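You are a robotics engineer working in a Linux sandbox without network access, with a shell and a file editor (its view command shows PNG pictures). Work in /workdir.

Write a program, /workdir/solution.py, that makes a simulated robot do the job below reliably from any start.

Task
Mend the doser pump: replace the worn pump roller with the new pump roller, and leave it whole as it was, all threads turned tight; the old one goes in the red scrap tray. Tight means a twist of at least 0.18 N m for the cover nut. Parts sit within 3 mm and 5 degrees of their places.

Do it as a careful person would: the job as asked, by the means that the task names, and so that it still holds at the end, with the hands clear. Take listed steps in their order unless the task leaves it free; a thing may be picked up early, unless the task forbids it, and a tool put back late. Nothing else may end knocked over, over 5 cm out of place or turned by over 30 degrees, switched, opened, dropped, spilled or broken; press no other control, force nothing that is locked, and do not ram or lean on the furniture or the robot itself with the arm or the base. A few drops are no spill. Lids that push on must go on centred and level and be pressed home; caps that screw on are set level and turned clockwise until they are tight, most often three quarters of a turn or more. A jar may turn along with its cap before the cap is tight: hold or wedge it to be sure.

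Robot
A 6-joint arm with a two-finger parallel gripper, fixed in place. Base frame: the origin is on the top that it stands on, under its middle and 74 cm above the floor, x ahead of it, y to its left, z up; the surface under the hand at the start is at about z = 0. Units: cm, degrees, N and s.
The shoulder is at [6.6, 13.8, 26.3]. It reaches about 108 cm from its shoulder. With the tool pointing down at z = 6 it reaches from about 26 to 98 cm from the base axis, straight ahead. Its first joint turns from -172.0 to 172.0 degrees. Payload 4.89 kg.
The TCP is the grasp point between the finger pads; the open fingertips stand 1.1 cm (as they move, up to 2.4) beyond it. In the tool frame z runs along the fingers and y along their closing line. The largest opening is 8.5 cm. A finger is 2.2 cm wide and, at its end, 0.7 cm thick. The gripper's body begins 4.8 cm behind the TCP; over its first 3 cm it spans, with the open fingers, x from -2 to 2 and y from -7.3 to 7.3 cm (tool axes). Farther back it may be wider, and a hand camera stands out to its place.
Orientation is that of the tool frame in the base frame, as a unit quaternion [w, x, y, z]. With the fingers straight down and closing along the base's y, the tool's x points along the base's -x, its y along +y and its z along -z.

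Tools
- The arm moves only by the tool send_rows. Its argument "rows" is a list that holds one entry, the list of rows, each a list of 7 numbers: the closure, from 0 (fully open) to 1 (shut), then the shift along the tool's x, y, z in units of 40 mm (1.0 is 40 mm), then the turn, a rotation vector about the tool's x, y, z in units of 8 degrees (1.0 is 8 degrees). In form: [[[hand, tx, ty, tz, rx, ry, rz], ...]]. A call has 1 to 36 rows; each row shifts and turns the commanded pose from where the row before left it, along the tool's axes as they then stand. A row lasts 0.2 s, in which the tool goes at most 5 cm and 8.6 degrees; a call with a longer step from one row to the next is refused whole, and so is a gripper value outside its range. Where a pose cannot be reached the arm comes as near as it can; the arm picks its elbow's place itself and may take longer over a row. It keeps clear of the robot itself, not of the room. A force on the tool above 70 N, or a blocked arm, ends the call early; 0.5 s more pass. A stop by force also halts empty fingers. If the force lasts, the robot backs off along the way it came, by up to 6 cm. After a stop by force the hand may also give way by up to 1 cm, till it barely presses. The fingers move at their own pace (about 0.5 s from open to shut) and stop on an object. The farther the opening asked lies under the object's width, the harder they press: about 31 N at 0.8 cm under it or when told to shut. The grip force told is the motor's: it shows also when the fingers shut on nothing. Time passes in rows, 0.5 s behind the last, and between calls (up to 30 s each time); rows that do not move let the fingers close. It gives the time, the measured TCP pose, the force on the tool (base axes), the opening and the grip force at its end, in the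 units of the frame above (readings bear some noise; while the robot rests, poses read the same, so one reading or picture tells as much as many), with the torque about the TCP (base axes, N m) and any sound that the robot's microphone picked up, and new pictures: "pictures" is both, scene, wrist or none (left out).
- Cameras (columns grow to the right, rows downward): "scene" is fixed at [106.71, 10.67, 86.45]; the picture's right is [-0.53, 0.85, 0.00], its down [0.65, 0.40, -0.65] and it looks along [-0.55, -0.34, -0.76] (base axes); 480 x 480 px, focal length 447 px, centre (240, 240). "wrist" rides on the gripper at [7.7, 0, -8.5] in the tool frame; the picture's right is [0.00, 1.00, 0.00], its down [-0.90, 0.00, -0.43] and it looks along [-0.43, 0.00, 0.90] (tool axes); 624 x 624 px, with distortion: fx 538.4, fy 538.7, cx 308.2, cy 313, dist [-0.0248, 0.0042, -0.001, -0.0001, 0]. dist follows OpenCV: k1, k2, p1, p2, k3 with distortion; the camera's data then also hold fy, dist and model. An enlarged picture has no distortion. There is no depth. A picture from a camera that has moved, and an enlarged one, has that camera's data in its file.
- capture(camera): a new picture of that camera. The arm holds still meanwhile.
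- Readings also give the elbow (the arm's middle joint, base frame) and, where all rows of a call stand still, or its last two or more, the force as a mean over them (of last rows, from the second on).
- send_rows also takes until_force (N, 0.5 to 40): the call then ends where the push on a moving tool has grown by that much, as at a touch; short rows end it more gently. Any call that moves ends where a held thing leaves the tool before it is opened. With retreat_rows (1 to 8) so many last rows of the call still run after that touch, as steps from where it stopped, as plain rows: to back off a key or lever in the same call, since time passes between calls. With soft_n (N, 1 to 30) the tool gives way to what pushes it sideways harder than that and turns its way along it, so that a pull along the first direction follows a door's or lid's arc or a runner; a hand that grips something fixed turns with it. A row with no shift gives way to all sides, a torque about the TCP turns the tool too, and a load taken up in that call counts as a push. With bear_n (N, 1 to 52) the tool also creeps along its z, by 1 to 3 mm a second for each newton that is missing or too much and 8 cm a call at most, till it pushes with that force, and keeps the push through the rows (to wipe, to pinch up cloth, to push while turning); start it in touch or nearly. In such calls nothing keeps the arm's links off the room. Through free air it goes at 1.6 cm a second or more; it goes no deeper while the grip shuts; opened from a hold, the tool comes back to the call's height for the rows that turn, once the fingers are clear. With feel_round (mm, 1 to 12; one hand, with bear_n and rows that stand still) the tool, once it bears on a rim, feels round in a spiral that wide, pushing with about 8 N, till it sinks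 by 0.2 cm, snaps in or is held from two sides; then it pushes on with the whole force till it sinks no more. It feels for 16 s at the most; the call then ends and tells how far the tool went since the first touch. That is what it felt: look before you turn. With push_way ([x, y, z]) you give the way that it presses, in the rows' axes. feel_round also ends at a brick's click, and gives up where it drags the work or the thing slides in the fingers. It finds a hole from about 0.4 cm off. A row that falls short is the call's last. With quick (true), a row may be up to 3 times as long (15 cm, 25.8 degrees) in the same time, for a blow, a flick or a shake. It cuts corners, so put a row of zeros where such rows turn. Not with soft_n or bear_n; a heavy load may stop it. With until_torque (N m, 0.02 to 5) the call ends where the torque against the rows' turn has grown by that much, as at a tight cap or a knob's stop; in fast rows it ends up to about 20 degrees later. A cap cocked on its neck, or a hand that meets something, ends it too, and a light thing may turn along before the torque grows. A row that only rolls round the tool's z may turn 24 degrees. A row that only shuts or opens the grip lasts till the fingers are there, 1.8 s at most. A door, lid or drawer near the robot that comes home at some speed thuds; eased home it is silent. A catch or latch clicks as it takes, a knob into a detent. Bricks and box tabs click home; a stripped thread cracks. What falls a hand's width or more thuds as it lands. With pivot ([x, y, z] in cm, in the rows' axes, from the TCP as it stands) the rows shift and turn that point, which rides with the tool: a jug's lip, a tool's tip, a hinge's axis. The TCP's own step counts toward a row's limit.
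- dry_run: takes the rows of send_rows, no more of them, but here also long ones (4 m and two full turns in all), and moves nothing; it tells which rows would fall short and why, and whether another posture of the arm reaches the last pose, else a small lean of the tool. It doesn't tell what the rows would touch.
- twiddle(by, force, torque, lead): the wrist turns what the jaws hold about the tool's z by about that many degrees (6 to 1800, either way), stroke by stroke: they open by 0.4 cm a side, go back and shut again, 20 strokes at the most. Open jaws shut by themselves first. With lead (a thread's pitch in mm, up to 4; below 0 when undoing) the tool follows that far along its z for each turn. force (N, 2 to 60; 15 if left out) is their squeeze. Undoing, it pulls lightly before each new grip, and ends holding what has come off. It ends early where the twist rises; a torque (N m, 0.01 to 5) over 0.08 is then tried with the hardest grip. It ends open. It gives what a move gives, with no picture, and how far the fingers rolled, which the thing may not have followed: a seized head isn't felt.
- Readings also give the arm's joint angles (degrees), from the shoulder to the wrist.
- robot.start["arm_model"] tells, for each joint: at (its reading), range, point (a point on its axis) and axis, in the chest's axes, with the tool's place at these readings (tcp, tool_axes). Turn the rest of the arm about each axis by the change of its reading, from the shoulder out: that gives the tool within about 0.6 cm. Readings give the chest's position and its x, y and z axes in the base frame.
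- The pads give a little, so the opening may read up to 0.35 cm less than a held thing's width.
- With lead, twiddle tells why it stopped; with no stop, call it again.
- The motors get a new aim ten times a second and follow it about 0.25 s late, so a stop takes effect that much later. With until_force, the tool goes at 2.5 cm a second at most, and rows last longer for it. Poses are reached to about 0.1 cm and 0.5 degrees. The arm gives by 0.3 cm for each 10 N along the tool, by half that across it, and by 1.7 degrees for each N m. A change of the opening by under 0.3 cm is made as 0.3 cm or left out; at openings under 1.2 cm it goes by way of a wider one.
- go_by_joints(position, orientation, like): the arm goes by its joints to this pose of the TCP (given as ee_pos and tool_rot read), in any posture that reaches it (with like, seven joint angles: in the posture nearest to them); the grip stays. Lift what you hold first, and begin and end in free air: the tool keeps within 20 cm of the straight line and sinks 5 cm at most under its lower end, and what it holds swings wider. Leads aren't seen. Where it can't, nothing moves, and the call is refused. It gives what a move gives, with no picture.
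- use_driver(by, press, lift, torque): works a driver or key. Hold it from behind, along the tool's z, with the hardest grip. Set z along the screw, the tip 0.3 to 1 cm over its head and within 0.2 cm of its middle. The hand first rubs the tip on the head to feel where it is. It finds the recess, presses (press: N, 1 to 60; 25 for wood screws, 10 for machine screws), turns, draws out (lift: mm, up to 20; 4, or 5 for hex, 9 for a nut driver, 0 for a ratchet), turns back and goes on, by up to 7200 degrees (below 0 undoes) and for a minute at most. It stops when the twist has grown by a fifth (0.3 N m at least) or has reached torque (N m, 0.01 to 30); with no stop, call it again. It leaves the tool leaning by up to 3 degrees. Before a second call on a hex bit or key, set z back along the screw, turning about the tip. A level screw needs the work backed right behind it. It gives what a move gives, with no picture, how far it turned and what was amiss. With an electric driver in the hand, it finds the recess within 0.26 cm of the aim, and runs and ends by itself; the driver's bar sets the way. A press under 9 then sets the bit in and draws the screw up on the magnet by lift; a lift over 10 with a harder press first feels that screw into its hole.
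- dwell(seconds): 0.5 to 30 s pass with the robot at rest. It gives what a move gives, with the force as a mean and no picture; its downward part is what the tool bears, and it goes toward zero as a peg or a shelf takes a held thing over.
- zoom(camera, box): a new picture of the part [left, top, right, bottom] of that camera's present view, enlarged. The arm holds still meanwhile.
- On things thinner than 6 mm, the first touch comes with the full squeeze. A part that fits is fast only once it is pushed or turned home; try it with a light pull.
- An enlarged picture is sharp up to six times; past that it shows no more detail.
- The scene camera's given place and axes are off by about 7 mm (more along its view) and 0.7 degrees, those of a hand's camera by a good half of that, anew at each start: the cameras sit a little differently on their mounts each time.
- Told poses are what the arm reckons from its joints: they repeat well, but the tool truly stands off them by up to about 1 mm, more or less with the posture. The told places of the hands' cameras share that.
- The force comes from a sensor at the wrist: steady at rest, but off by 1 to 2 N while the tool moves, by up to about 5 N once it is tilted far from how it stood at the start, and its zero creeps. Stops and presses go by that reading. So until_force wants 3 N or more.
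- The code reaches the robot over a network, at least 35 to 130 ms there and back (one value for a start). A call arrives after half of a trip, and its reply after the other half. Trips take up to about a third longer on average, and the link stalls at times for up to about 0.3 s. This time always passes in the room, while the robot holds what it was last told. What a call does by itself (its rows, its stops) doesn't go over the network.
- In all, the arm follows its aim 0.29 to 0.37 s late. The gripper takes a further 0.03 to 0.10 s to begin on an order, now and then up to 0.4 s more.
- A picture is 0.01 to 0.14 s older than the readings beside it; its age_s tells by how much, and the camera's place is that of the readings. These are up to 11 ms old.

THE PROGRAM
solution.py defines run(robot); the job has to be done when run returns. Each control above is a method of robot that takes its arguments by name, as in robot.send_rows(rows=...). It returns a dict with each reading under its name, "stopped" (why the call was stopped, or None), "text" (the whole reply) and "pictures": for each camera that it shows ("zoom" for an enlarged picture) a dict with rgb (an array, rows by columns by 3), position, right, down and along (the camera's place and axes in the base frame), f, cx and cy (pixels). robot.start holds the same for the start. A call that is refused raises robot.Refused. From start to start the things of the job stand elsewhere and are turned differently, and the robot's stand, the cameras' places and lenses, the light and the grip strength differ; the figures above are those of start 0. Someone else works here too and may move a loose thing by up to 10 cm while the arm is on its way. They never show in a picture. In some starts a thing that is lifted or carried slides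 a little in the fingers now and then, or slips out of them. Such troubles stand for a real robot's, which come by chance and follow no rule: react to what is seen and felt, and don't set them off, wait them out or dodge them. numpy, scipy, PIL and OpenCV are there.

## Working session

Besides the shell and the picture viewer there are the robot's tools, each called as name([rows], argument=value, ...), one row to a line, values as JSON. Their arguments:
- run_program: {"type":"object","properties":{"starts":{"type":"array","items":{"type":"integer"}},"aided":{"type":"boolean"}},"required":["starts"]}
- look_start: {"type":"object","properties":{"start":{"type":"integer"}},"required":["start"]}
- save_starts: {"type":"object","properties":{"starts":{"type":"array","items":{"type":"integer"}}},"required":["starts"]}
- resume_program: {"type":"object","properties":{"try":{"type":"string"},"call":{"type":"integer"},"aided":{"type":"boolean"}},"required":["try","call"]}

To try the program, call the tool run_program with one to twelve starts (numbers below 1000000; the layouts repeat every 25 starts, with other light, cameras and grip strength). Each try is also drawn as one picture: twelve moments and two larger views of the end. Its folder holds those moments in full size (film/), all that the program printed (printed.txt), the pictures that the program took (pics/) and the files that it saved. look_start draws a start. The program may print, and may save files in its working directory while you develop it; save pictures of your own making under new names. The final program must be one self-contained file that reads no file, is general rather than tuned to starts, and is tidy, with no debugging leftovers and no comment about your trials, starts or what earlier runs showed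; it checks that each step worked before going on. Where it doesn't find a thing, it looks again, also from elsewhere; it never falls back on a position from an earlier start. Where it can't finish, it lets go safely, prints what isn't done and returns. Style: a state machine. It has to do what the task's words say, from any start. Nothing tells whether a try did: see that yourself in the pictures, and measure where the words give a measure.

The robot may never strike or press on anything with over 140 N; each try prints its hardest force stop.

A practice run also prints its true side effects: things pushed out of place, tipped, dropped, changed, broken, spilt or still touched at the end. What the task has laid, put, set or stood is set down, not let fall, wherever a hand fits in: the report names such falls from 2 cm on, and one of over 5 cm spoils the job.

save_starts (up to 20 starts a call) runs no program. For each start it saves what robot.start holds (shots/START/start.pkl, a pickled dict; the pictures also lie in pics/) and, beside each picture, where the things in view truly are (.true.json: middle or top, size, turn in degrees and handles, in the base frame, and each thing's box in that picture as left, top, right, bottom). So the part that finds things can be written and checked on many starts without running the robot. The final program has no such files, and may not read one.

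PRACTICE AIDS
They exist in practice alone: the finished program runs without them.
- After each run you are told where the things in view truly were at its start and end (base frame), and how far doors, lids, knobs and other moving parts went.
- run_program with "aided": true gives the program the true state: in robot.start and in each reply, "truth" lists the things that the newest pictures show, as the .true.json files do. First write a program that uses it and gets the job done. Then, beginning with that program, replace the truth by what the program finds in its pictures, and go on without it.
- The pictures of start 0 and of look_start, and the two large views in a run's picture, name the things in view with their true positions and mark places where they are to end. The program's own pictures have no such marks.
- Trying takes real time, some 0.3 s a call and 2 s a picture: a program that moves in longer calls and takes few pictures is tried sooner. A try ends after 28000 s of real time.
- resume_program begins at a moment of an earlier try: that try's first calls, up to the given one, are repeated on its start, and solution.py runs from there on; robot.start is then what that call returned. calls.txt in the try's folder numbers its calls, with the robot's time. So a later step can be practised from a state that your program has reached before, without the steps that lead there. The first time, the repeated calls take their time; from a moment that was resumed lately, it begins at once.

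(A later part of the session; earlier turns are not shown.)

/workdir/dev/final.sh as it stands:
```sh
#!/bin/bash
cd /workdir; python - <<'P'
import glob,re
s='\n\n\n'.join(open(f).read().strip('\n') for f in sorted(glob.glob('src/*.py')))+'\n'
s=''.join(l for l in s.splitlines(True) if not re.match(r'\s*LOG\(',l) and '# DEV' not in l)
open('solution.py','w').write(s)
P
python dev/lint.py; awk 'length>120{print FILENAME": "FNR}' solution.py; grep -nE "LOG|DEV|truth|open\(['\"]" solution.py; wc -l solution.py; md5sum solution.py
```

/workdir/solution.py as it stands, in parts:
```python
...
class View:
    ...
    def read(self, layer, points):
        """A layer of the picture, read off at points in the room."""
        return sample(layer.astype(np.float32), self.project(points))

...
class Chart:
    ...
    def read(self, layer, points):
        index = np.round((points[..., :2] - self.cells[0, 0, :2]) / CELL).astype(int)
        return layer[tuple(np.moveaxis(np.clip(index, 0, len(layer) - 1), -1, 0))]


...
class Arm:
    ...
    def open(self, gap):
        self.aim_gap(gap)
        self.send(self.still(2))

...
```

run_program(starts=[217,216,220], aided=true)

```text
start 217: the program ran to its end; ended at 1487 s after 681 calls; force stops 0; side effects: none; picture: runs/033_start217/film.png
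truly, at the start (base frame, cm): doser pump middle [58.0, -23.2, 4.8], turned 174.0 degrees; pump roller middle [73.8, -19.4, 2.0], turned 180.0 degrees; pump roller middle [57.7, -26.7, 7.4], turned 174.0 degrees; rotor bridge middle [57.9, -24.2, 9.7], turned 174.0 degrees; pump cover middle [57.9, -24.2, 9.4], turned 174.0 degrees; cover nut middle [64.7, -24.9, 9.6], turned 174.0 degrees; cover nut middle [51.1, -23.5, 9.6], turned 174.0 degrees; worn pump roller middle [58.2, -21.7, 7.4], turned 174.0 degrees; doser scrap tray top [30.0, -28.9, 0.4], turned 155.0 degrees; amber cup middle [35.5, -47.0, 4.6], turned -4.0 degrees; red scrap tray middle [30.0, -28.9, 1.5], turned 155.0 degrees; glass cloth middle [-0.1, -34.0, 2.4], its own corners [[8.4, -28.8, 1.3], [4.0, -41.6, 0.1], [-2.1, -34.6, 5.8], [-8.5, -20.9, 0.2]], 25% lying open
truly, at the end (base frame, cm): doser pump middle [57.9, -23.1, 4.8], turned 174.0 degrees; pump roller middle [58.0, -21.6, 7.4], turned -164.0 degrees; pump roller middle [57.5, -26.6, 7.4], turned 174.0 degrees; rotor bridge middle [57.7, -24.2, 9.7], turned 175.0 degrees; pump cover middle [57.8, -24.1, 9.4], turned 174.0 degrees; cover nut middle [64.5, -24.8, 9.6], turned 57.0 degrees; cover nut middle [51.0, -23.4, 9.6], turned -174.0 degrees; worn pump roller middle [29.9, -29.0, 1.6], turned -113.0 degrees; doser scrap tray top [30.0, -28.9, 0.4], turned 155.0 degrees; doser pump leaflet middle [70.7, -49.8, 13.3], turned 169.0 degrees; yellow parts board middle [83.0, -19.4, 1.1], turned 160.0 degrees; amber cup middle [35.5, -47.0, 4.6], turned -4.0 degrees; red scrap tray middle [30.0, -28.9, 1.5], turned 155.0 degrees
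Setback: the cover nut 1 had to wait till the pump was found again.
Setback: the cover nut 2 had to wait till the pump was found again.
Setback: the cover had to wait till the pump was found again.
Setback: the rotor bridge had to wait till the pump was found again.
Setback: the worn roller had to wait till the pump was found again.
Setback: the new roller slipped from the fingers.
Setback: the new roller is not square in the fingers and has to be taken afresh.
Setback: the new roller slipped from the fingers.
Setback: the new roller had to be stood up.
Setback: the new roller had to wait till the pump was found again.
Setback: the rotor bridge had to wait till the pump was found again.
Setback: the cover had to wait till the pump was found again.
Setback: the cover nut 1 had to wait till the pump was found again.
Setback: the cover nut 2 had to wait till the pump was found again.
The pump is mended.
real 2608 retries 14

start 216: the program ran to its end; ended at 1367 s after 594 calls; force stops 0; side effects: none; picture: runs/033_start216/film.png
truly, at the start (base frame, cm): doser pump middle [33.7, -12.1, 4.8], turned -66.0 degrees; pump roller middle [42.1, 5.0, 1.2], turned 174.0 degrees; pump roller middle [36.9, -10.7, 7.4], turned -66.0 degrees; rotor bridge middle [34.6, -11.7, 9.7], turned -66.0 degrees; pump cover middle [34.6, -11.7, 9.4], turned -66.0 degrees; cover nut middle [31.9, -5.5, 9.6], turned -66.0 degrees; cover nut middle [37.4, -17.9, 9.6], turned -66.0 degrees; worn pump roller middle [32.4, -12.7, 7.4], turned -66.0 degrees; doser scrap tray top [58.8, -24.4, 0.4], turned -28.0 degrees; doser pump leaflet middle [45.6, 29.5, 13.3], turned -38.0 degrees; yellow parts board middle [23.1, 16.0, 1.1], turned -44.0 degrees
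truly, at the end (base frame, cm): doser pump middle [33.6, -12.2, 4.8], turned -65.0 degrees; pump roller middle [32.2, -12.8, 7.4], turned 107.0 degrees; pump roller middle [36.8, -10.7, 7.4], turned -65.0 degrees; rotor bridge middle [34.5, -11.7, 9.7], turned -65.0 degrees; pump cover middle [34.5, -11.7, 9.4], turned -65.0 degrees; cover nut middle [31.7, -5.6, 9.6], turned -139.0 degrees; cover nut middle [37.4, -17.9, 9.6], turned 151.0 degrees; worn pump roller middle [58.8, -24.4, 1.6], turned 105.0 degrees; doser scrap tray top [58.8, -24.4, 0.4], turned -28.0 degrees; red scrap tray middle [58.8, -24.4, 1.5], turned -28.0 degrees
Setback: the cover nut 1 had to wait till the pump was found again.
Setback: the cover nut 2 had to wait till the pump was found again.
Setback: the cover had to wait till the pump was found again.
Setback: the rotor bridge had to wait till the pump was found again.
Setback: the worn roller had to wait till the pump was found again.
Setback: the new roller had to wait till the pump was found again.
Setback: the rotor bridge had to wait till the pump was found again.
Setback: the cover had to wait till the pump was found again.
Setback: the cover nut 1 had to wait till the pump was found again.
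Setback: the cover nut 2 had to wait till the pump was found again.
The pump is mended.
real 2478 retries 10

start 220: the program ran to its end; ended at 1322 s after 601 calls; force stops 0; side effects: none; picture: runs/033_start220/film.png
truly, at the start (base frame, cm): doser pump middle [43.3, -2.9, 4.8], turned 10.0 degrees; pump roller middle [28.3, -10.0, 1.2], turned 39.0 degrees; rotor bridge middle [43.2, -1.9, 9.7], turned 10.0 degrees; pump cover middle [43.2, -1.9, 9.4], turned 10.0 degrees; cover nut middle [36.5, -3.1, 9.6], turned 10.0 degrees; cover nut middle [49.9, -0.8, 9.6], turned 10.0 degrees; worn pump roller middle [43.6, -4.4, 7.4], turned 10.0 degrees; doser scrap tray top [59.2, -27.9, 0.4], turned -45.0 degrees; red scrap tray middle [59.2, -27.9, 1.5], turned -45.0 degrees; amber cup middle [71.8, -5.3, 4.6], turned 131.0 degrees
truly, at the end (base frame, cm): doser pump middle [43.1, -2.8, 4.8], turned 9.0 degrees; pump roller middle [43.3, -4.3, 7.4], turned -42.0 degrees; pump roller middle [42.6, 0.7, 7.4], turned 9.0 degrees; rotor bridge middle [43.0, -1.9, 9.7], turned 9.0 degrees; pump cover middle [43.0, -1.8, 9.4], turned 9.0 degrees; cover nut middle [36.3, -2.9, 9.6], turned -113.0 degrees; cover nut middle [49.7, -0.8, 9.6], turned -78.0 degrees; worn pump roller middle [59.2, -27.9, 1.6], turned 165.0 degrees; doser scrap tray top [59.2, -27.9, 0.4], turned -45.0 degrees; doser pump leaflet middle [47.9, 28.2, 13.3], turned -44.0 degrees; amber cup middle [71.8, -5.3, 4.6], turned 131.0 degrees; yellow parts board middle [20.1, 16.7, 1.1], turned -60.0 degrees
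Setback: the cover nut 1 had to wait till the pump was found again.
Setback: the cover nut 2 had to wait till the pump was found again.
Setback: the cover had to wait till the pump was found again.
Setback: the rotor bridge had to wait till the pump was found again.
Setback: the worn roller had to wait till the pump was found again.
Setback: the new roller is not square in the fingers and has to be taken afresh.
Setback: the new roller had to wait till the pump was found again.
Setback: the rotor bridge had to wait till the pump was found again.
Setback: the cover had to wait till the pump was found again.
Setback: the cover nut 1 had to wait till the pump was found again.
Setback: the cover nut 2 had to wait till the pump was found again.
The pump is mended.
real 2290 retries 11
```

```bash
cd /workdir && bash dev/final.sh && python -c "import solution; print('imports')" && grep -cE "_sight|practice|pickle" solution.py; cp -r src dev/src_v9; cp solution.py dev/solution_v9.py
```

```text
undefined in move {'stride'}
attributes set, never read: set()
1718 solution.py
0470af09c6adcb2fbb3999befc05e438  solution.py
imports
0
```

run_program(starts=[40017,41119,42220,43308,44403,45512,46622,47718,48823,49924,51004,52116], aided=false)

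```text
start 40017: the program ran to its end; ended at 872 s after 395 calls; force stops 0; side effects: none; picture: runs/034_start40017/film.png
truly, at the start (base frame, cm): doser pump middle [58.0, -23.2, 4.8], turned 174.0 degrees; pump roller middle [73.8, -19.4, 2.0], turned 180.0 degrees; pump roller middle [57.6, -26.7, 7.4], turned 174.0 degrees; rotor bridge middle [57.9, -24.2, 9.7], turned 174.0 degrees; pump cover middle [57.9, -24.2, 9.4], turned 174.0 degrees; cover nut middle [64.7, -24.9, 9.6], turned 174.0 degrees; cover nut middle [51.1, -23.5, 9.6], turned 174.0 degrees; worn pump roller middle [58.1, -21.7, 7.4], turned 174.0 degrees; doser scrap tray top [30.0, -28.9, 0.4], turned 155.0 degrees
truly, at the end (base frame, cm): doser pump middle [58.0, -23.3, 4.8], turned 174.0 degrees; pump roller middle [58.2, -21.8, 7.4], turned 100.0 degrees; pump roller middle [57.6, -26.8, 7.4], turned 172.0 degrees; rotor bridge middle [57.8, -24.3, 9.7], turned 173.0 degrees; pump cover middle [57.9, -24.3, 9.4], turned 173.0 degrees; cover nut middle [64.6, -25.0, 9.6], turned 77.0 degrees; cover nut middle [51.1, -23.5, 9.6], turned -114.0 degrees; worn pump roller middle [30.0, -29.2, 1.6], turned -45.0 degrees; doser scrap tray top [30.0, -28.9, 0.4], turned 155.0 degrees; doser pump leaflet middle [70.6, -49.8, 13.3], turned 169.0 degrees; yellow parts board middle [83.0, -19.4, 1.1], turned 160.0 degrees; amber cup middle [35.5, -47.0, 4.6], turned -4.0 degrees; red scrap tray middle [30.0, -28.9, 1.5], turned 155.0 degrees
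The pump is mended.

start 41119: the program ran to its end; ended at 854 s after 393 calls; force stops 0; side effects: none; picture: runs/034_start41119/film.png
truly, at the start (base frame, cm): doser pump middle [59.4, -27.5, 4.8], turned -134.0 degrees; pump roller middle [77.5, -26.0, 2.0], turned 46.0 degrees; pump roller middle [61.9, -29.9, 7.4], turned -134.0 degrees; rotor bridge middle [60.1, -28.2, 9.7], turned -134.0 degrees; pump cover middle [60.1, -28.2, 9.4], turned -134.0 degrees; cover nut middle [64.8, -23.3, 9.6], turned -134.0 degrees; cover nut middle [55.4, -33.1, 9.6], turned -134.0 degrees; worn pump roller middle [58.3, -26.5, 7.4], turned -134.0 degrees; doser scrap tray top [29.7, -23.7, 0.4], turned -83.0 degrees; doser pump leaflet middle [75.4, -50.8, 13.3], turned -179.0 degrees; red scrap tray middle [29.7, -23.7, 1.5], turned -83.0 degrees; amber cup middle [35.5, -47.0, 4.6], turned -4.0 degrees
truly, at the end (base frame, cm): doser pump middle [59.3, -27.5, 4.8], turned -134.0 degrees; pump roller middle [58.2, -26.4, 7.4], turned 110.0 degrees; pump roller middle [61.8, -29.9, 7.4], turned -134.0 degrees; rotor bridge middle [60.0, -28.2, 9.7], turned -134.0 degrees; pump cover middle [60.0, -28.2, 9.4], turned -134.0 degrees; cover nut middle [64.8, -23.3, 9.6], turned -151.0 degrees; cover nut middle [55.3, -33.0, 9.6], turned -171.0 degrees; worn pump roller middle [29.7, -23.7, 1.6], turned -25.0 degrees; doser scrap tray top [29.7, -23.7, 0.4], turned -83.0 degrees; doser pump leaflet middle [75.4, -50.8, 13.3], turned -179.0 degrees; amber cup middle [35.5, -47.0, 4.6], turned -4.0 degrees; yellow parts board middle [87.6, -24.9, 1.1], turned 166.0 degrees
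The pump is mended.

start 42220: the program ran to its end; ended at 934 s after 417 calls; force stops 0; side effects: none; picture: runs/034_start42220/film.png
truly, at the start (base frame, cm): doser pump middle [43.3, -2.9, 4.8], turned 10.0 degrees; pump roller middle [28.3, -10.0, 1.2], turned 39.0 degrees; rotor bridge middle [43.2, -1.9, 9.7], turned 10.0 degrees; pump cover middle [43.2, -1.9, 9.4], turned 10.0 degrees; cover nut middle [36.5, -3.1, 9.6], turned 10.0 degrees; cover nut middle [49.9, -0.8, 9.6], turned 10.0 degrees; worn pump roller middle [43.6, -4.4, 7.4], turned 10.0 degrees; doser scrap tray top [59.2, -27.9, 0.4], turned -45.0 degrees; amber cup middle [71.8, -5.3, 4.6], turned 131.0 degrees; doser pump leaflet middle [47.9, 28.2, 13.3], turned -44.0 degrees
truly, at the end (base frame, cm): doser pump middle [43.2, -2.8, 4.8], turned 9.0 degrees; pump roller middle [43.4, -4.2, 7.4], turned 137.0 degrees; pump roller middle [42.7, 0.6, 7.4], turned 9.0 degrees; rotor bridge middle [43.1, -1.8, 9.7], turned 9.0 degrees; pump cover middle [43.1, -1.8, 9.4], turned 9.0 degrees; cover nut middle [36.3, -2.9, 9.6], turned -102.0 degrees; cover nut middle [49.8, -0.8, 9.6], turned 101.0 degrees; worn pump roller middle [59.1, -28.0, 1.6], turned 165.0 degrees; doser scrap tray top [59.2, -27.9, 0.4], turned -45.0 degrees; doser pump leaflet middle [47.9, 28.2, 13.3], turned -44.0 degrees; amber cup middle [71.8, -5.3, 4.6], turned 131.0 degrees; yellow parts board middle [20.1, 16.7, 1.1], turned -60.0 degrees
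Setback: the new roller is not square in the fingers and has to be taken afresh.
The pump is mended.

start 43308: the program ran to its end; ended at 966 s after 473 calls; force stops 0; side effects: none; picture: runs/034_start43308/film.png
truly, at the start (base frame, cm): doser pump middle [44.6, -10.6, 4.8], turned -83.0 degrees; pump roller middle [43.2, 6.9, 1.2], turned 50.0 degrees; pump roller middle [48.1, -10.2, 7.4], turned -83.0 degrees; rotor bridge middle [45.6, -10.4, 9.7], turned -83.0 degrees; pump cover middle [45.6, -10.4, 9.4], turned -83.0 degrees; cover nut middle [44.8, -3.7, 9.6], turned -83.0 degrees; cover nut middle [46.4, -17.2, 9.6], turned -83.0 degrees; worn pump roller middle [43.1, -10.7, 7.4], turned -83.0 degrees; doser scrap tray top [63.8, -35.7, 0.4], turned -14.0 degrees; red scrap tray middle [63.8, -35.7, 1.5], turned -14.0 degrees
truly, at the end (base frame, cm): doser pump middle [44.4, -10.5, 4.8], turned -82.0 degrees; pump roller middle [42.8, -10.7, 7.4], turned 90.0 degrees; pump roller middle [47.8, -10.0, 7.4], turned -82.0 degrees; rotor bridge middle [45.3, -10.4, 9.7], turned -82.0 degrees; pump cover middle [45.4, -10.4, 9.4], turned -82.0 degrees; cover nut middle [44.4, -3.6, 9.6], turned 119.0 degrees; cover nut middle [46.2, -17.1, 9.6], turned -83.0 degrees; worn pump roller middle [63.6, -35.8, 1.6], turned 165.0 degrees; doser scrap tray top [63.8, -35.7, 0.4], turned -14.0 degrees; doser pump leaflet middle [54.4, 21.2, 13.3], turned -45.0 degrees; amber cup middle [75.3, -8.8, 4.6], turned 131.0 degrees; yellow parts board middle [28.3, 8.2, 1.1], turned -40.0 degrees
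Setback: the new roller had to be stood up.
The pump is mended.

start 44403: the program ran to its end; ended at 912 s after 410 calls; force stops 0; side effects: none; picture: runs/034_start44403/film.png
truly, at the start (base frame, cm): doser pump middle [37.9, 3.0, 4.8], turned -82.0 degrees; pump roller middle [25.2, 22.7, 2.0], turned -127.0 degrees; pump roller middle [41.4, 3.5, 7.4], turned -82.0 degrees; rotor bridge middle [38.9, 3.2, 9.7], turned -82.0 degrees; pump cover middle [38.9, 3.2, 9.4], turned -82.0 degrees; cover nut middle [38.0, 9.9, 9.6], turned -82.0 degrees; cover nut middle [39.8, -3.6, 9.6], turned -82.0 degrees; worn pump roller middle [36.4, 2.8, 7.4], turned -82.0 degrees; doser scrap tray top [56.0, -26.9, 0.4], turned -77.0 degrees; red scrap tray middle [56.0, -26.9, 1.5], turned -77.0 degrees; amber cup middle [68.2, -1.8, 4.6], turned 131.0 degrees
truly, at the end (base frame, cm): doser pump middle [37.8, 3.0, 4.8], turned -82.0 degrees; pump roller middle [36.3, 2.8, 7.4], turned -149.0 degrees; pump roller middle [41.2, 3.6, 7.4], turned -82.0 degrees; rotor bridge middle [38.7, 3.2, 9.7], turned -82.0 degrees; pump cover middle [38.8, 3.2, 9.4], turned -82.0 degrees; cover nut middle [37.8, 9.9, 9.6], turned -136.0 degrees; cover nut middle [39.8, -3.5, 9.6], turned 33.0 degrees; worn pump roller middle [56.2, -27.0, 1.6], turned 172.0 degrees; doser scrap tray top [56.0, -26.9, 0.4], turned -77.0 degrees; doser pump leaflet middle [45.9, 29.4, 13.3], turned -44.0 degrees; amber cup middle [68.2, -1.8, 4.6], turned 131.0 degrees; yellow parts board middle [16.3, 18.7, 1.1], turned -50.0 degrees
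The pump is mended.

start 45512: the program ran to its end; ended at 894 s after 420 calls; force stops 0; side effects: none; picture: runs/034_start45512/film.png
truly, at the start (base frame, cm): doser pump middle [41.9, -16.4, 4.8], turned -68.0 degrees; pump roller middle [32.1, -3.2, 1.2], turned -136.0 degrees; pump roller middle [45.2, -15.1, 7.4], turned -68.0 degrees; rotor bridge middle [42.9, -16.1, 9.7], turned -68.0 degrees; pump cover middle [42.9, -16.1, 9.4], turned -68.0 degrees; cover nut middle [40.3, -9.8, 9.6], turned -68.0 degrees; cover nut middle [45.4, -22.4, 9.6], turned -68.0 degrees; worn pump roller middle [40.5, -17.0, 7.4], turned -68.0 degrees; doser scrap tray top [63.5, -28.8, 0.4], turned -19.0 degrees; red scrap tray middle [63.5, -28.8, 1.5], turned -19.0 degrees
truly, at the end (base frame, cm): doser pump middle [41.8, -16.4, 4.8], turned -67.0 degrees; pump roller middle [40.5, -17.0, 7.4], turned 173.0 degrees; pump roller middle [45.1, -15.1, 7.4], turned -67.0 degrees; rotor bridge middle [42.7, -16.0, 9.7], turned -67.0 degrees; pump cover middle [42.8, -16.0, 9.4], turned -67.0 degrees; cover nut middle [40.1, -9.8, 9.6], turned -158.0 degrees; cover nut middle [45.4, -22.3, 9.6], turned -9.0 degrees; worn pump roller middle [63.3, -28.9, 1.6], turned 165.0 degrees; doser scrap tray top [63.5, -28.8, 0.4], turned -19.0 degrees; red scrap tray middle [63.5, -28.8, 1.5], turned -19.0 degrees; amber cup middle [71.8, -5.3, 4.6], turned 131.0 degrees
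Setback: the new roller is not square in the fingers and has to be taken afresh.
The pump is mended.

start 46622: the program ran to its end; ended at 946 s after 452 calls; force stops 0; side effects: none; picture: runs/034_start46622/film.png
truly, at the start (base frame, cm): doser pump middle [59.2, -17.2, 4.8], turned -164.0 degrees; pump roller middle [77.3, -34.4, 2.0], turned -94.0 degrees; pump roller middle [60.2, -20.6, 7.4], turned -164.0 degrees; rotor bridge middle [59.5, -18.2, 9.7], turned -164.0 degrees; pump cover middle [59.5, -18.2, 9.4], turned -164.0 degrees; cover nut middle [66.0, -16.3, 9.6], turned -164.0 degrees; cover nut middle [53.0, -20.1, 9.6], turned -164.0 degrees; worn pump roller middle [58.8, -15.8, 7.4], turned -164.0 degrees; doser scrap tray top [30.2, -22.8, 0.4], turned 160.0 degrees; amber cup middle [35.5, -47.0, 4.6], turned -4.0 degrees; red scrap tray middle [30.2, -22.8, 1.5], turned 160.0 degrees; doser pump leaflet middle [76.9, -53.8, 13.3], turned -177.0 degrees
truly, at the end (base frame, cm): doser pump middle [59.2, -17.2, 4.8], turned -164.0 degrees; pump roller middle [58.7, -15.8, 7.4], turned 11.0 degrees; pump roller middle [60.1, -20.6, 7.4], turned -164.0 degrees; rotor bridge middle [59.5, -18.2, 9.7], turned -164.0 degrees; pump cover middle [59.4, -18.1, 9.4], turned -164.0 degrees; cover nut middle [66.0, -16.3, 9.6], turned -86.0 degrees; cover nut middle [52.9, -20.0, 9.6], turned -105.0 degrees; worn pump roller middle [30.2, -22.9, 1.6], turned -30.0 degrees; doser scrap tray top [30.2, -22.8, 0.4], turned 160.0 degrees; yellow parts board middle [86.8, -25.5, 1.1], turned 174.0 degrees; red scrap tray middle [30.2, -22.8, 1.5], turned 160.0 degrees
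Setback: the cover slipped from the fingers.
Setback: the cover nut 2 was not where it had been seen.
Setback: the cover nut 2 had to be stood up.
The pump is mended.

start 47718: the program ran to its end; ended at 914 s after 428 calls; force stops 0; side effects: none; picture: runs/034_start47718/film.png
truly, at the start (base frame, cm): doser pump middle [49.0, -8.9, 4.8], turned -90.0 degrees; pump roller middle [28.6, -14.6, 1.2], turned 138.0 degrees; pump roller middle [52.5, -8.9, 7.4], turned -90.0 degrees; rotor bridge middle [50.0, -8.9, 9.7], turned -90.0 degrees; pump cover middle [50.0, -8.9, 9.4], turned -90.0 degrees; cover nut middle [50.0, -2.1, 9.6], turned -90.0 degrees; cover nut middle [50.0, -15.7, 9.6], turned -90.0 degrees; worn pump roller middle [47.5, -8.9, 7.4], turned -90.0 degrees; doser scrap tray top [64.1, -34.5, 0.4], turned -31.0 degrees; doser pump leaflet middle [55.7, 19.8, 13.3], turned -43.0 degrees; amber cup middle [75.3, -8.8, 4.6], turned 131.0 degrees
truly, at the end (base frame, cm): doser pump middle [48.8, -8.8, 4.8], turned -90.0 degrees; pump roller middle [47.3, -8.8, 7.4], turned 145.0 degrees; pump roller middle [52.3, -8.7, 7.4], turned -89.0 degrees; rotor bridge middle [49.8, -8.8, 9.7], turned -90.0 degrees; pump cover middle [49.9, -8.8, 9.4], turned -90.0 degrees; cover nut middle [49.8, -2.0, 9.6], turned 42.0 degrees; cover nut middle [49.9, -15.6, 9.6], turned 35.0 degrees; worn pump roller middle [63.9, -34.5, 1.6], turned 165.0 degrees; doser scrap tray top [64.1, -34.5, 0.4], turned -31.0 degrees; amber cup middle [75.3, -8.8, 4.6], turned 131.0 degrees; doser pump leaflet middle [55.7, 19.8, 13.3], turned -43.0 degrees; red scrap tray middle [64.1, -34.5, 1.5], turned -31.0 degrees
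Setback: the new roller is not square in the fingers and has to be taken afresh.
The pump is mended.

start 48823: the program ran to its end; ended at 865 s after 392 calls; force stops 0; side effects: none; picture: runs/034_start48823/film.png
truly, at the start (base frame, cm): doser pump middle [55.9, -14.2, 4.8], turned -154.0 degrees; pump roller middle [87.7, -34.0, 2.0], turned -80.0 degrees; pump roller middle [57.4, -17.3, 7.4], turned -154.0 degrees; rotor bridge middle [56.3, -15.1, 9.7], turned -154.0 degrees; pump cover middle [56.3, -15.1, 9.4], turned -154.0 degrees; cover nut middle [62.4, -12.0, 9.6], turned -154.0 degrees; cover nut middle [50.2, -18.1, 9.6], turned -154.0 degrees; worn pump roller middle [55.2, -12.8, 7.4], turned -154.0 degrees; doser scrap tray top [30.6, -22.6, 0.4], turned 153.0 degrees
truly, at the end (base frame, cm): doser pump middle [55.8, -14.1, 4.8], turned -154.0 degrees; pump roller middle [55.1, -12.8, 7.4], turned 4.0 degrees; pump roller middle [57.4, -17.3, 7.4], turned -153.0 degrees; rotor bridge middle [56.3, -15.0, 9.7], turned -153.0 degrees; pump cover middle [56.2, -15.0, 9.4], turned -153.0 degrees; cover nut middle [62.3, -12.0, 9.6], turned 66.0 degrees; cover nut middle [50.1, -18.0, 9.6], turned -121.0 degrees; worn pump roller middle [30.6, -22.8, 1.6], turned -30.0 degrees; doser scrap tray top [30.6, -22.6, 0.4], turned 153.0 degrees; red scrap tray middle [30.6, -22.6, 1.5], turned 153.0 degrees
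The pump is mended.

start 49924: the program ran to its end; ended at 869 s after 396 calls; force stops 0; side effects: none; picture: runs/034_start49924/film.png
truly, at the start (base frame, cm): doser pump middle [46.3, -11.3, 4.8], turned -36.0 degrees; pump roller middle [37.9, 1.4, 1.2], turned -135.0 degrees; pump roller middle [48.4, -8.5, 7.4], turned -36.0 degrees; rotor bridge middle [46.9, -10.5, 9.7], turned -36.0 degrees; pump cover middle [46.9, -10.5, 9.4], turned -36.0 degrees; cover nut middle [41.4, -6.5, 9.6], turned -36.0 degrees; cover nut middle [52.4, -14.5, 9.6], turned -36.0 degrees; worn pump roller middle [45.5, -12.5, 7.4], turned -36.0 degrees; doser scrap tray top [57.3, -28.4, 0.4], turned -53.0 degrees
truly, at the end (base frame, cm): doser pump middle [46.1, -11.1, 4.8], turned -37.0 degrees; pump roller middle [45.2, -12.3, 7.4], turned 167.0 degrees; pump roller middle [48.2, -8.3, 7.4], turned -37.0 degrees; rotor bridge middle [46.7, -10.3, 9.7], turned -36.0 degrees; pump cover middle [46.7, -10.3, 9.4], turned -37.0 degrees; cover nut middle [41.2, -6.2, 9.6], turned -162.0 degrees; cover nut middle [52.2, -14.3, 9.6], turned 19.0 degrees; worn pump roller middle [57.1, -28.5, 1.6], turned 165.0 degrees; doser scrap tray top [57.3, -28.4, 0.4], turned -53.0 degrees; amber cup middle [71.8, -5.3, 4.6], turned 131.0 degrees; red scrap tray middle [57.3, -28.4, 1.5], turned -53.0 degrees
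The pump is mended.

start 51004: the program ran to its end; ended at 846 s after 394 calls; force stops 0; side effects: none; picture: runs/034_start51004/film.png
truly, at the start (base frame, cm): doser pump middle [54.1, -14.1, 4.8], turned -101.0 degrees; pump roller middle [66.3, -27.9, 1.2], turned 81.0 degrees; pump roller middle [57.5, -14.7, 7.4], turned -101.0 degrees; rotor bridge middle [55.1, -14.2, 9.7], turned -101.0 degrees; pump cover middle [55.1, -14.2, 9.4], turned -101.0 degrees; cover nut middle [56.4, -7.6, 9.6], turned -101.0 degrees; cover nut middle [53.7, -20.9, 9.6], turned -101.0 degrees; worn pump roller middle [52.6, -13.8, 7.4], turned -101.0 degrees; doser scrap tray top [31.2, -21.9, 0.4], turned 172.0 degrees
truly, at the end (base frame, cm): doser pump middle [54.0, -14.0, 4.8], turned -101.0 degrees; pump roller middle [52.6, -13.8, 7.4], turned 56.0 degrees; pump roller middle [57.4, -14.7, 7.4], turned -101.0 degrees; rotor bridge middle [55.0, -14.2, 9.7], turned -101.0 degrees; pump cover middle [55.0, -14.2, 9.4], turned -101.0 degrees; cover nut middle [56.3, -7.5, 9.6], turned 131.0 degrees; cover nut middle [53.7, -20.9, 9.6], turned -32.0 degrees; worn pump roller middle [31.4, -21.9, 1.6], turned 151.0 degrees; doser scrap tray top [31.2, -21.9, 0.4], turned 172.0 degrees; red scrap tray middle [31.2, -21.9, 1.5], turned 172.0 degrees; yellow parts board middle [83.3, -20.6, 1.1], turned -175.0 degrees
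The pump is mended.

start 52116: the program ran to its end; ended at 892 s after 401 calls; force stops 0; side effects: none; picture: runs/034_start52116/film.png
truly, at the start (base frame, cm): doser pump middle [33.7, -12.1, 4.8], turned -66.0 degrees; pump roller middle [42.1, 5.0, 1.2], turned 174.0 degrees; pump roller middle [36.9, -10.6, 7.4], turned -66.0 degrees; rotor bridge middle [34.7, -11.7, 9.7], turned -66.0 degrees; pump cover middle [34.7, -11.7, 9.4], turned -66.0 degrees; cover nut middle [31.9, -5.5, 9.6], turned -66.0 degrees; cover nut middle [37.4, -17.9, 9.6], turned -66.0 degrees; worn pump roller middle [32.4, -12.7, 7.4], turned -66.0 degrees; doser scrap tray top [58.8, -24.3, 0.4], turned -28.0 degrees
truly, at the end (base frame, cm): doser pump middle [33.6, -12.1, 4.8], turned -66.0 degrees; pump roller middle [32.2, -12.8, 7.4], turned 108.0 degrees; pump roller middle [36.8, -10.7, 7.4], turned -66.0 degrees; rotor bridge middle [34.5, -11.8, 9.7], turned -66.0 degrees; pump cover middle [34.5, -11.7, 9.4], turned -66.0 degrees; cover nut middle [31.7, -5.5, 9.6], turned 18.0 degrees; cover nut middle [37.3, -17.9, 9.6], turned -2.0 degrees; worn pump roller middle [58.9, -24.3, 1.6], turned 105.0 degrees; doser scrap tray top [58.8, -24.3, 0.4], turned -28.0 degrees; red scrap tray middle [58.8, -24.3, 1.5], turned -28.0 degrees
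The pump is mended.
```

```bash
cd /workdir && for d in runs/034_start*; do echo $d twiddles $(grep -c twiddle $d/calls.txt) $(cmp -s $d/solution.py solution.py && echo same-file) $(grep -c tighten $d/printed.txt); done; grep -nE "LOG|DEV|truth|pickle|open\(['\"]" solution.py; grep -nE "^(import|from) " solution.py; md5sum solution.py
```

```text
runs/034_start40017 twiddles 2 same-file 0
runs/034_start41119 twiddles 2 same-file 0
runs/034_start42220 twiddles 2 same-file 0
runs/034_start43308 twiddles 2 same-file 0
runs/034_start44403 twiddles 2 same-file 0
runs/034_start45512 twiddles 2 same-file 0
runs/034_start46622 twiddles 2 same-file 0
runs/034_start47718 twiddles 2 same-file 0
runs/034_start48823 twiddles 2 same-file 0
runs/034_start49924 twiddles 2 same-file 0
runs/034_start51004 twiddles 2 same-file 0
runs/034_start52116 twiddles 2 same-file 0
6:import copy
7:import itertools
8:import math
9:from contextlib import suppress
10:from dataclasses import dataclass
11:from functools import cached_property, partial
13:import cv2
14:import numpy as np
15:from scipy import ndimage, optimize
16:from scipy.spatial.transform import Rotation
0470af09c6adcb2fbb3999befc05e438  solution.py
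```

View /workdir/runs/034_start46622/film.png

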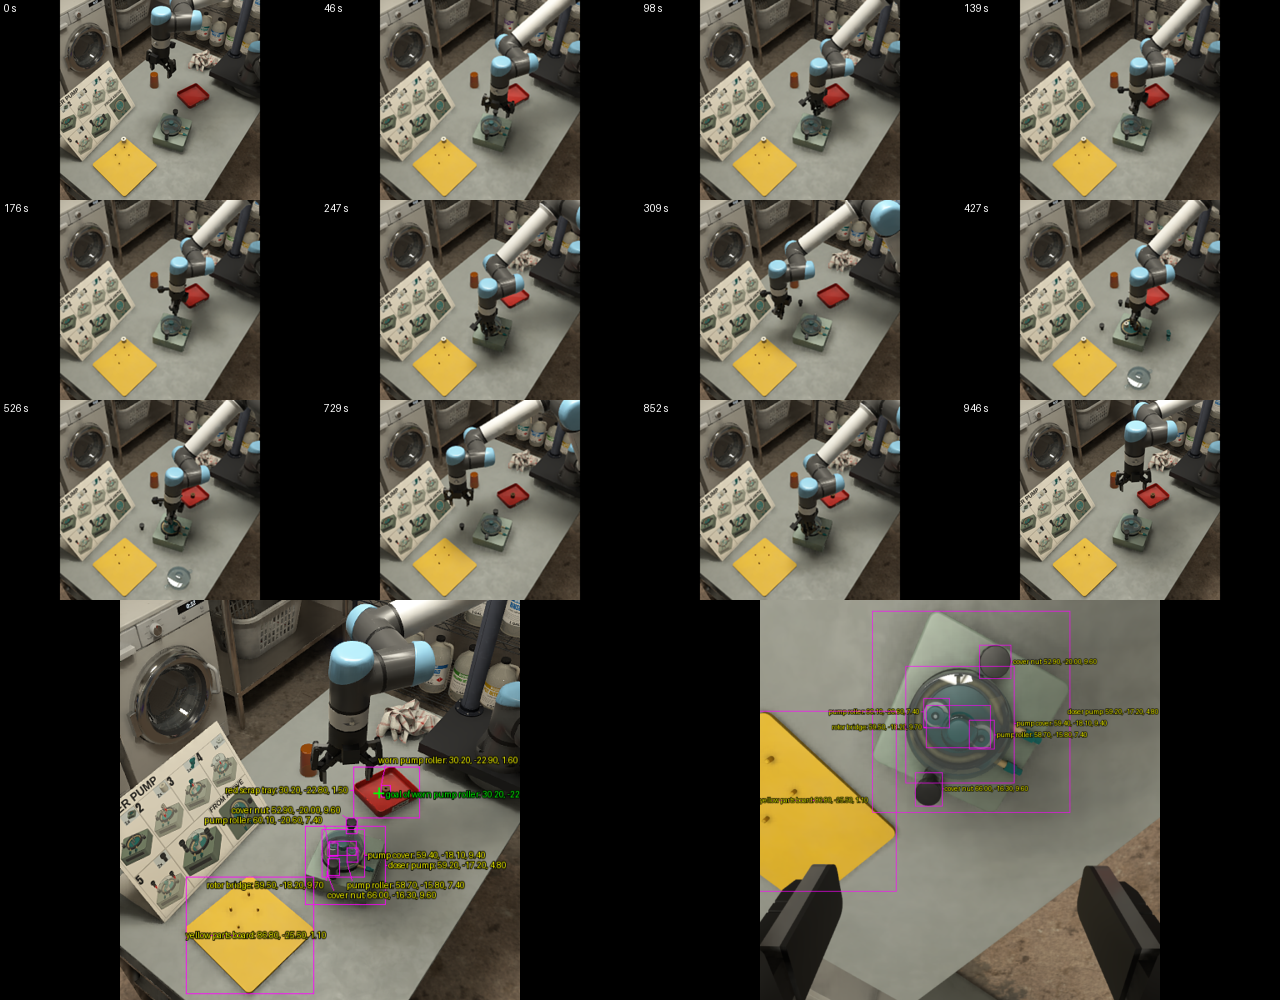

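```bash
cd /workdir && md5sum solution.py dev/solution_v9.py && python3 -c "import ast;ast.parse(open('solution.py').read());print('parses')" && wc -l solution.py && grep -nE "truth|open\(|pickle|imwrite|\.save\(" solution.py || echo "no truth/file use"
```

```text
0470af09c6adcb2fbb3999befc05e438  solution.py
0470af09c6adcb2fbb3999befc05e438  dev/solution_v9.py
parses
1718 solution.py
838:    def open(self, gap):
844:        self.open(0.0)
1275:            arm.open(width + 1.2)
1305:        self.arm.open(self.arm.gap + 1.2)
1309:        self.arm.open(NUT.width + 1.0)
1632:            arm.open(NUT.width + 1.0)
1635:                arm.open(NUT.width + 1.2)
1644:        self.arm.open(LOOKING_GAP)
1688:            arm.open(max(arm.gap, part.kind.width + 1.2))
1713:            self.arm.open(max(self.arm.gap, 2.6) + 1.2 if self.arm.closure else FULL_GAP)
```

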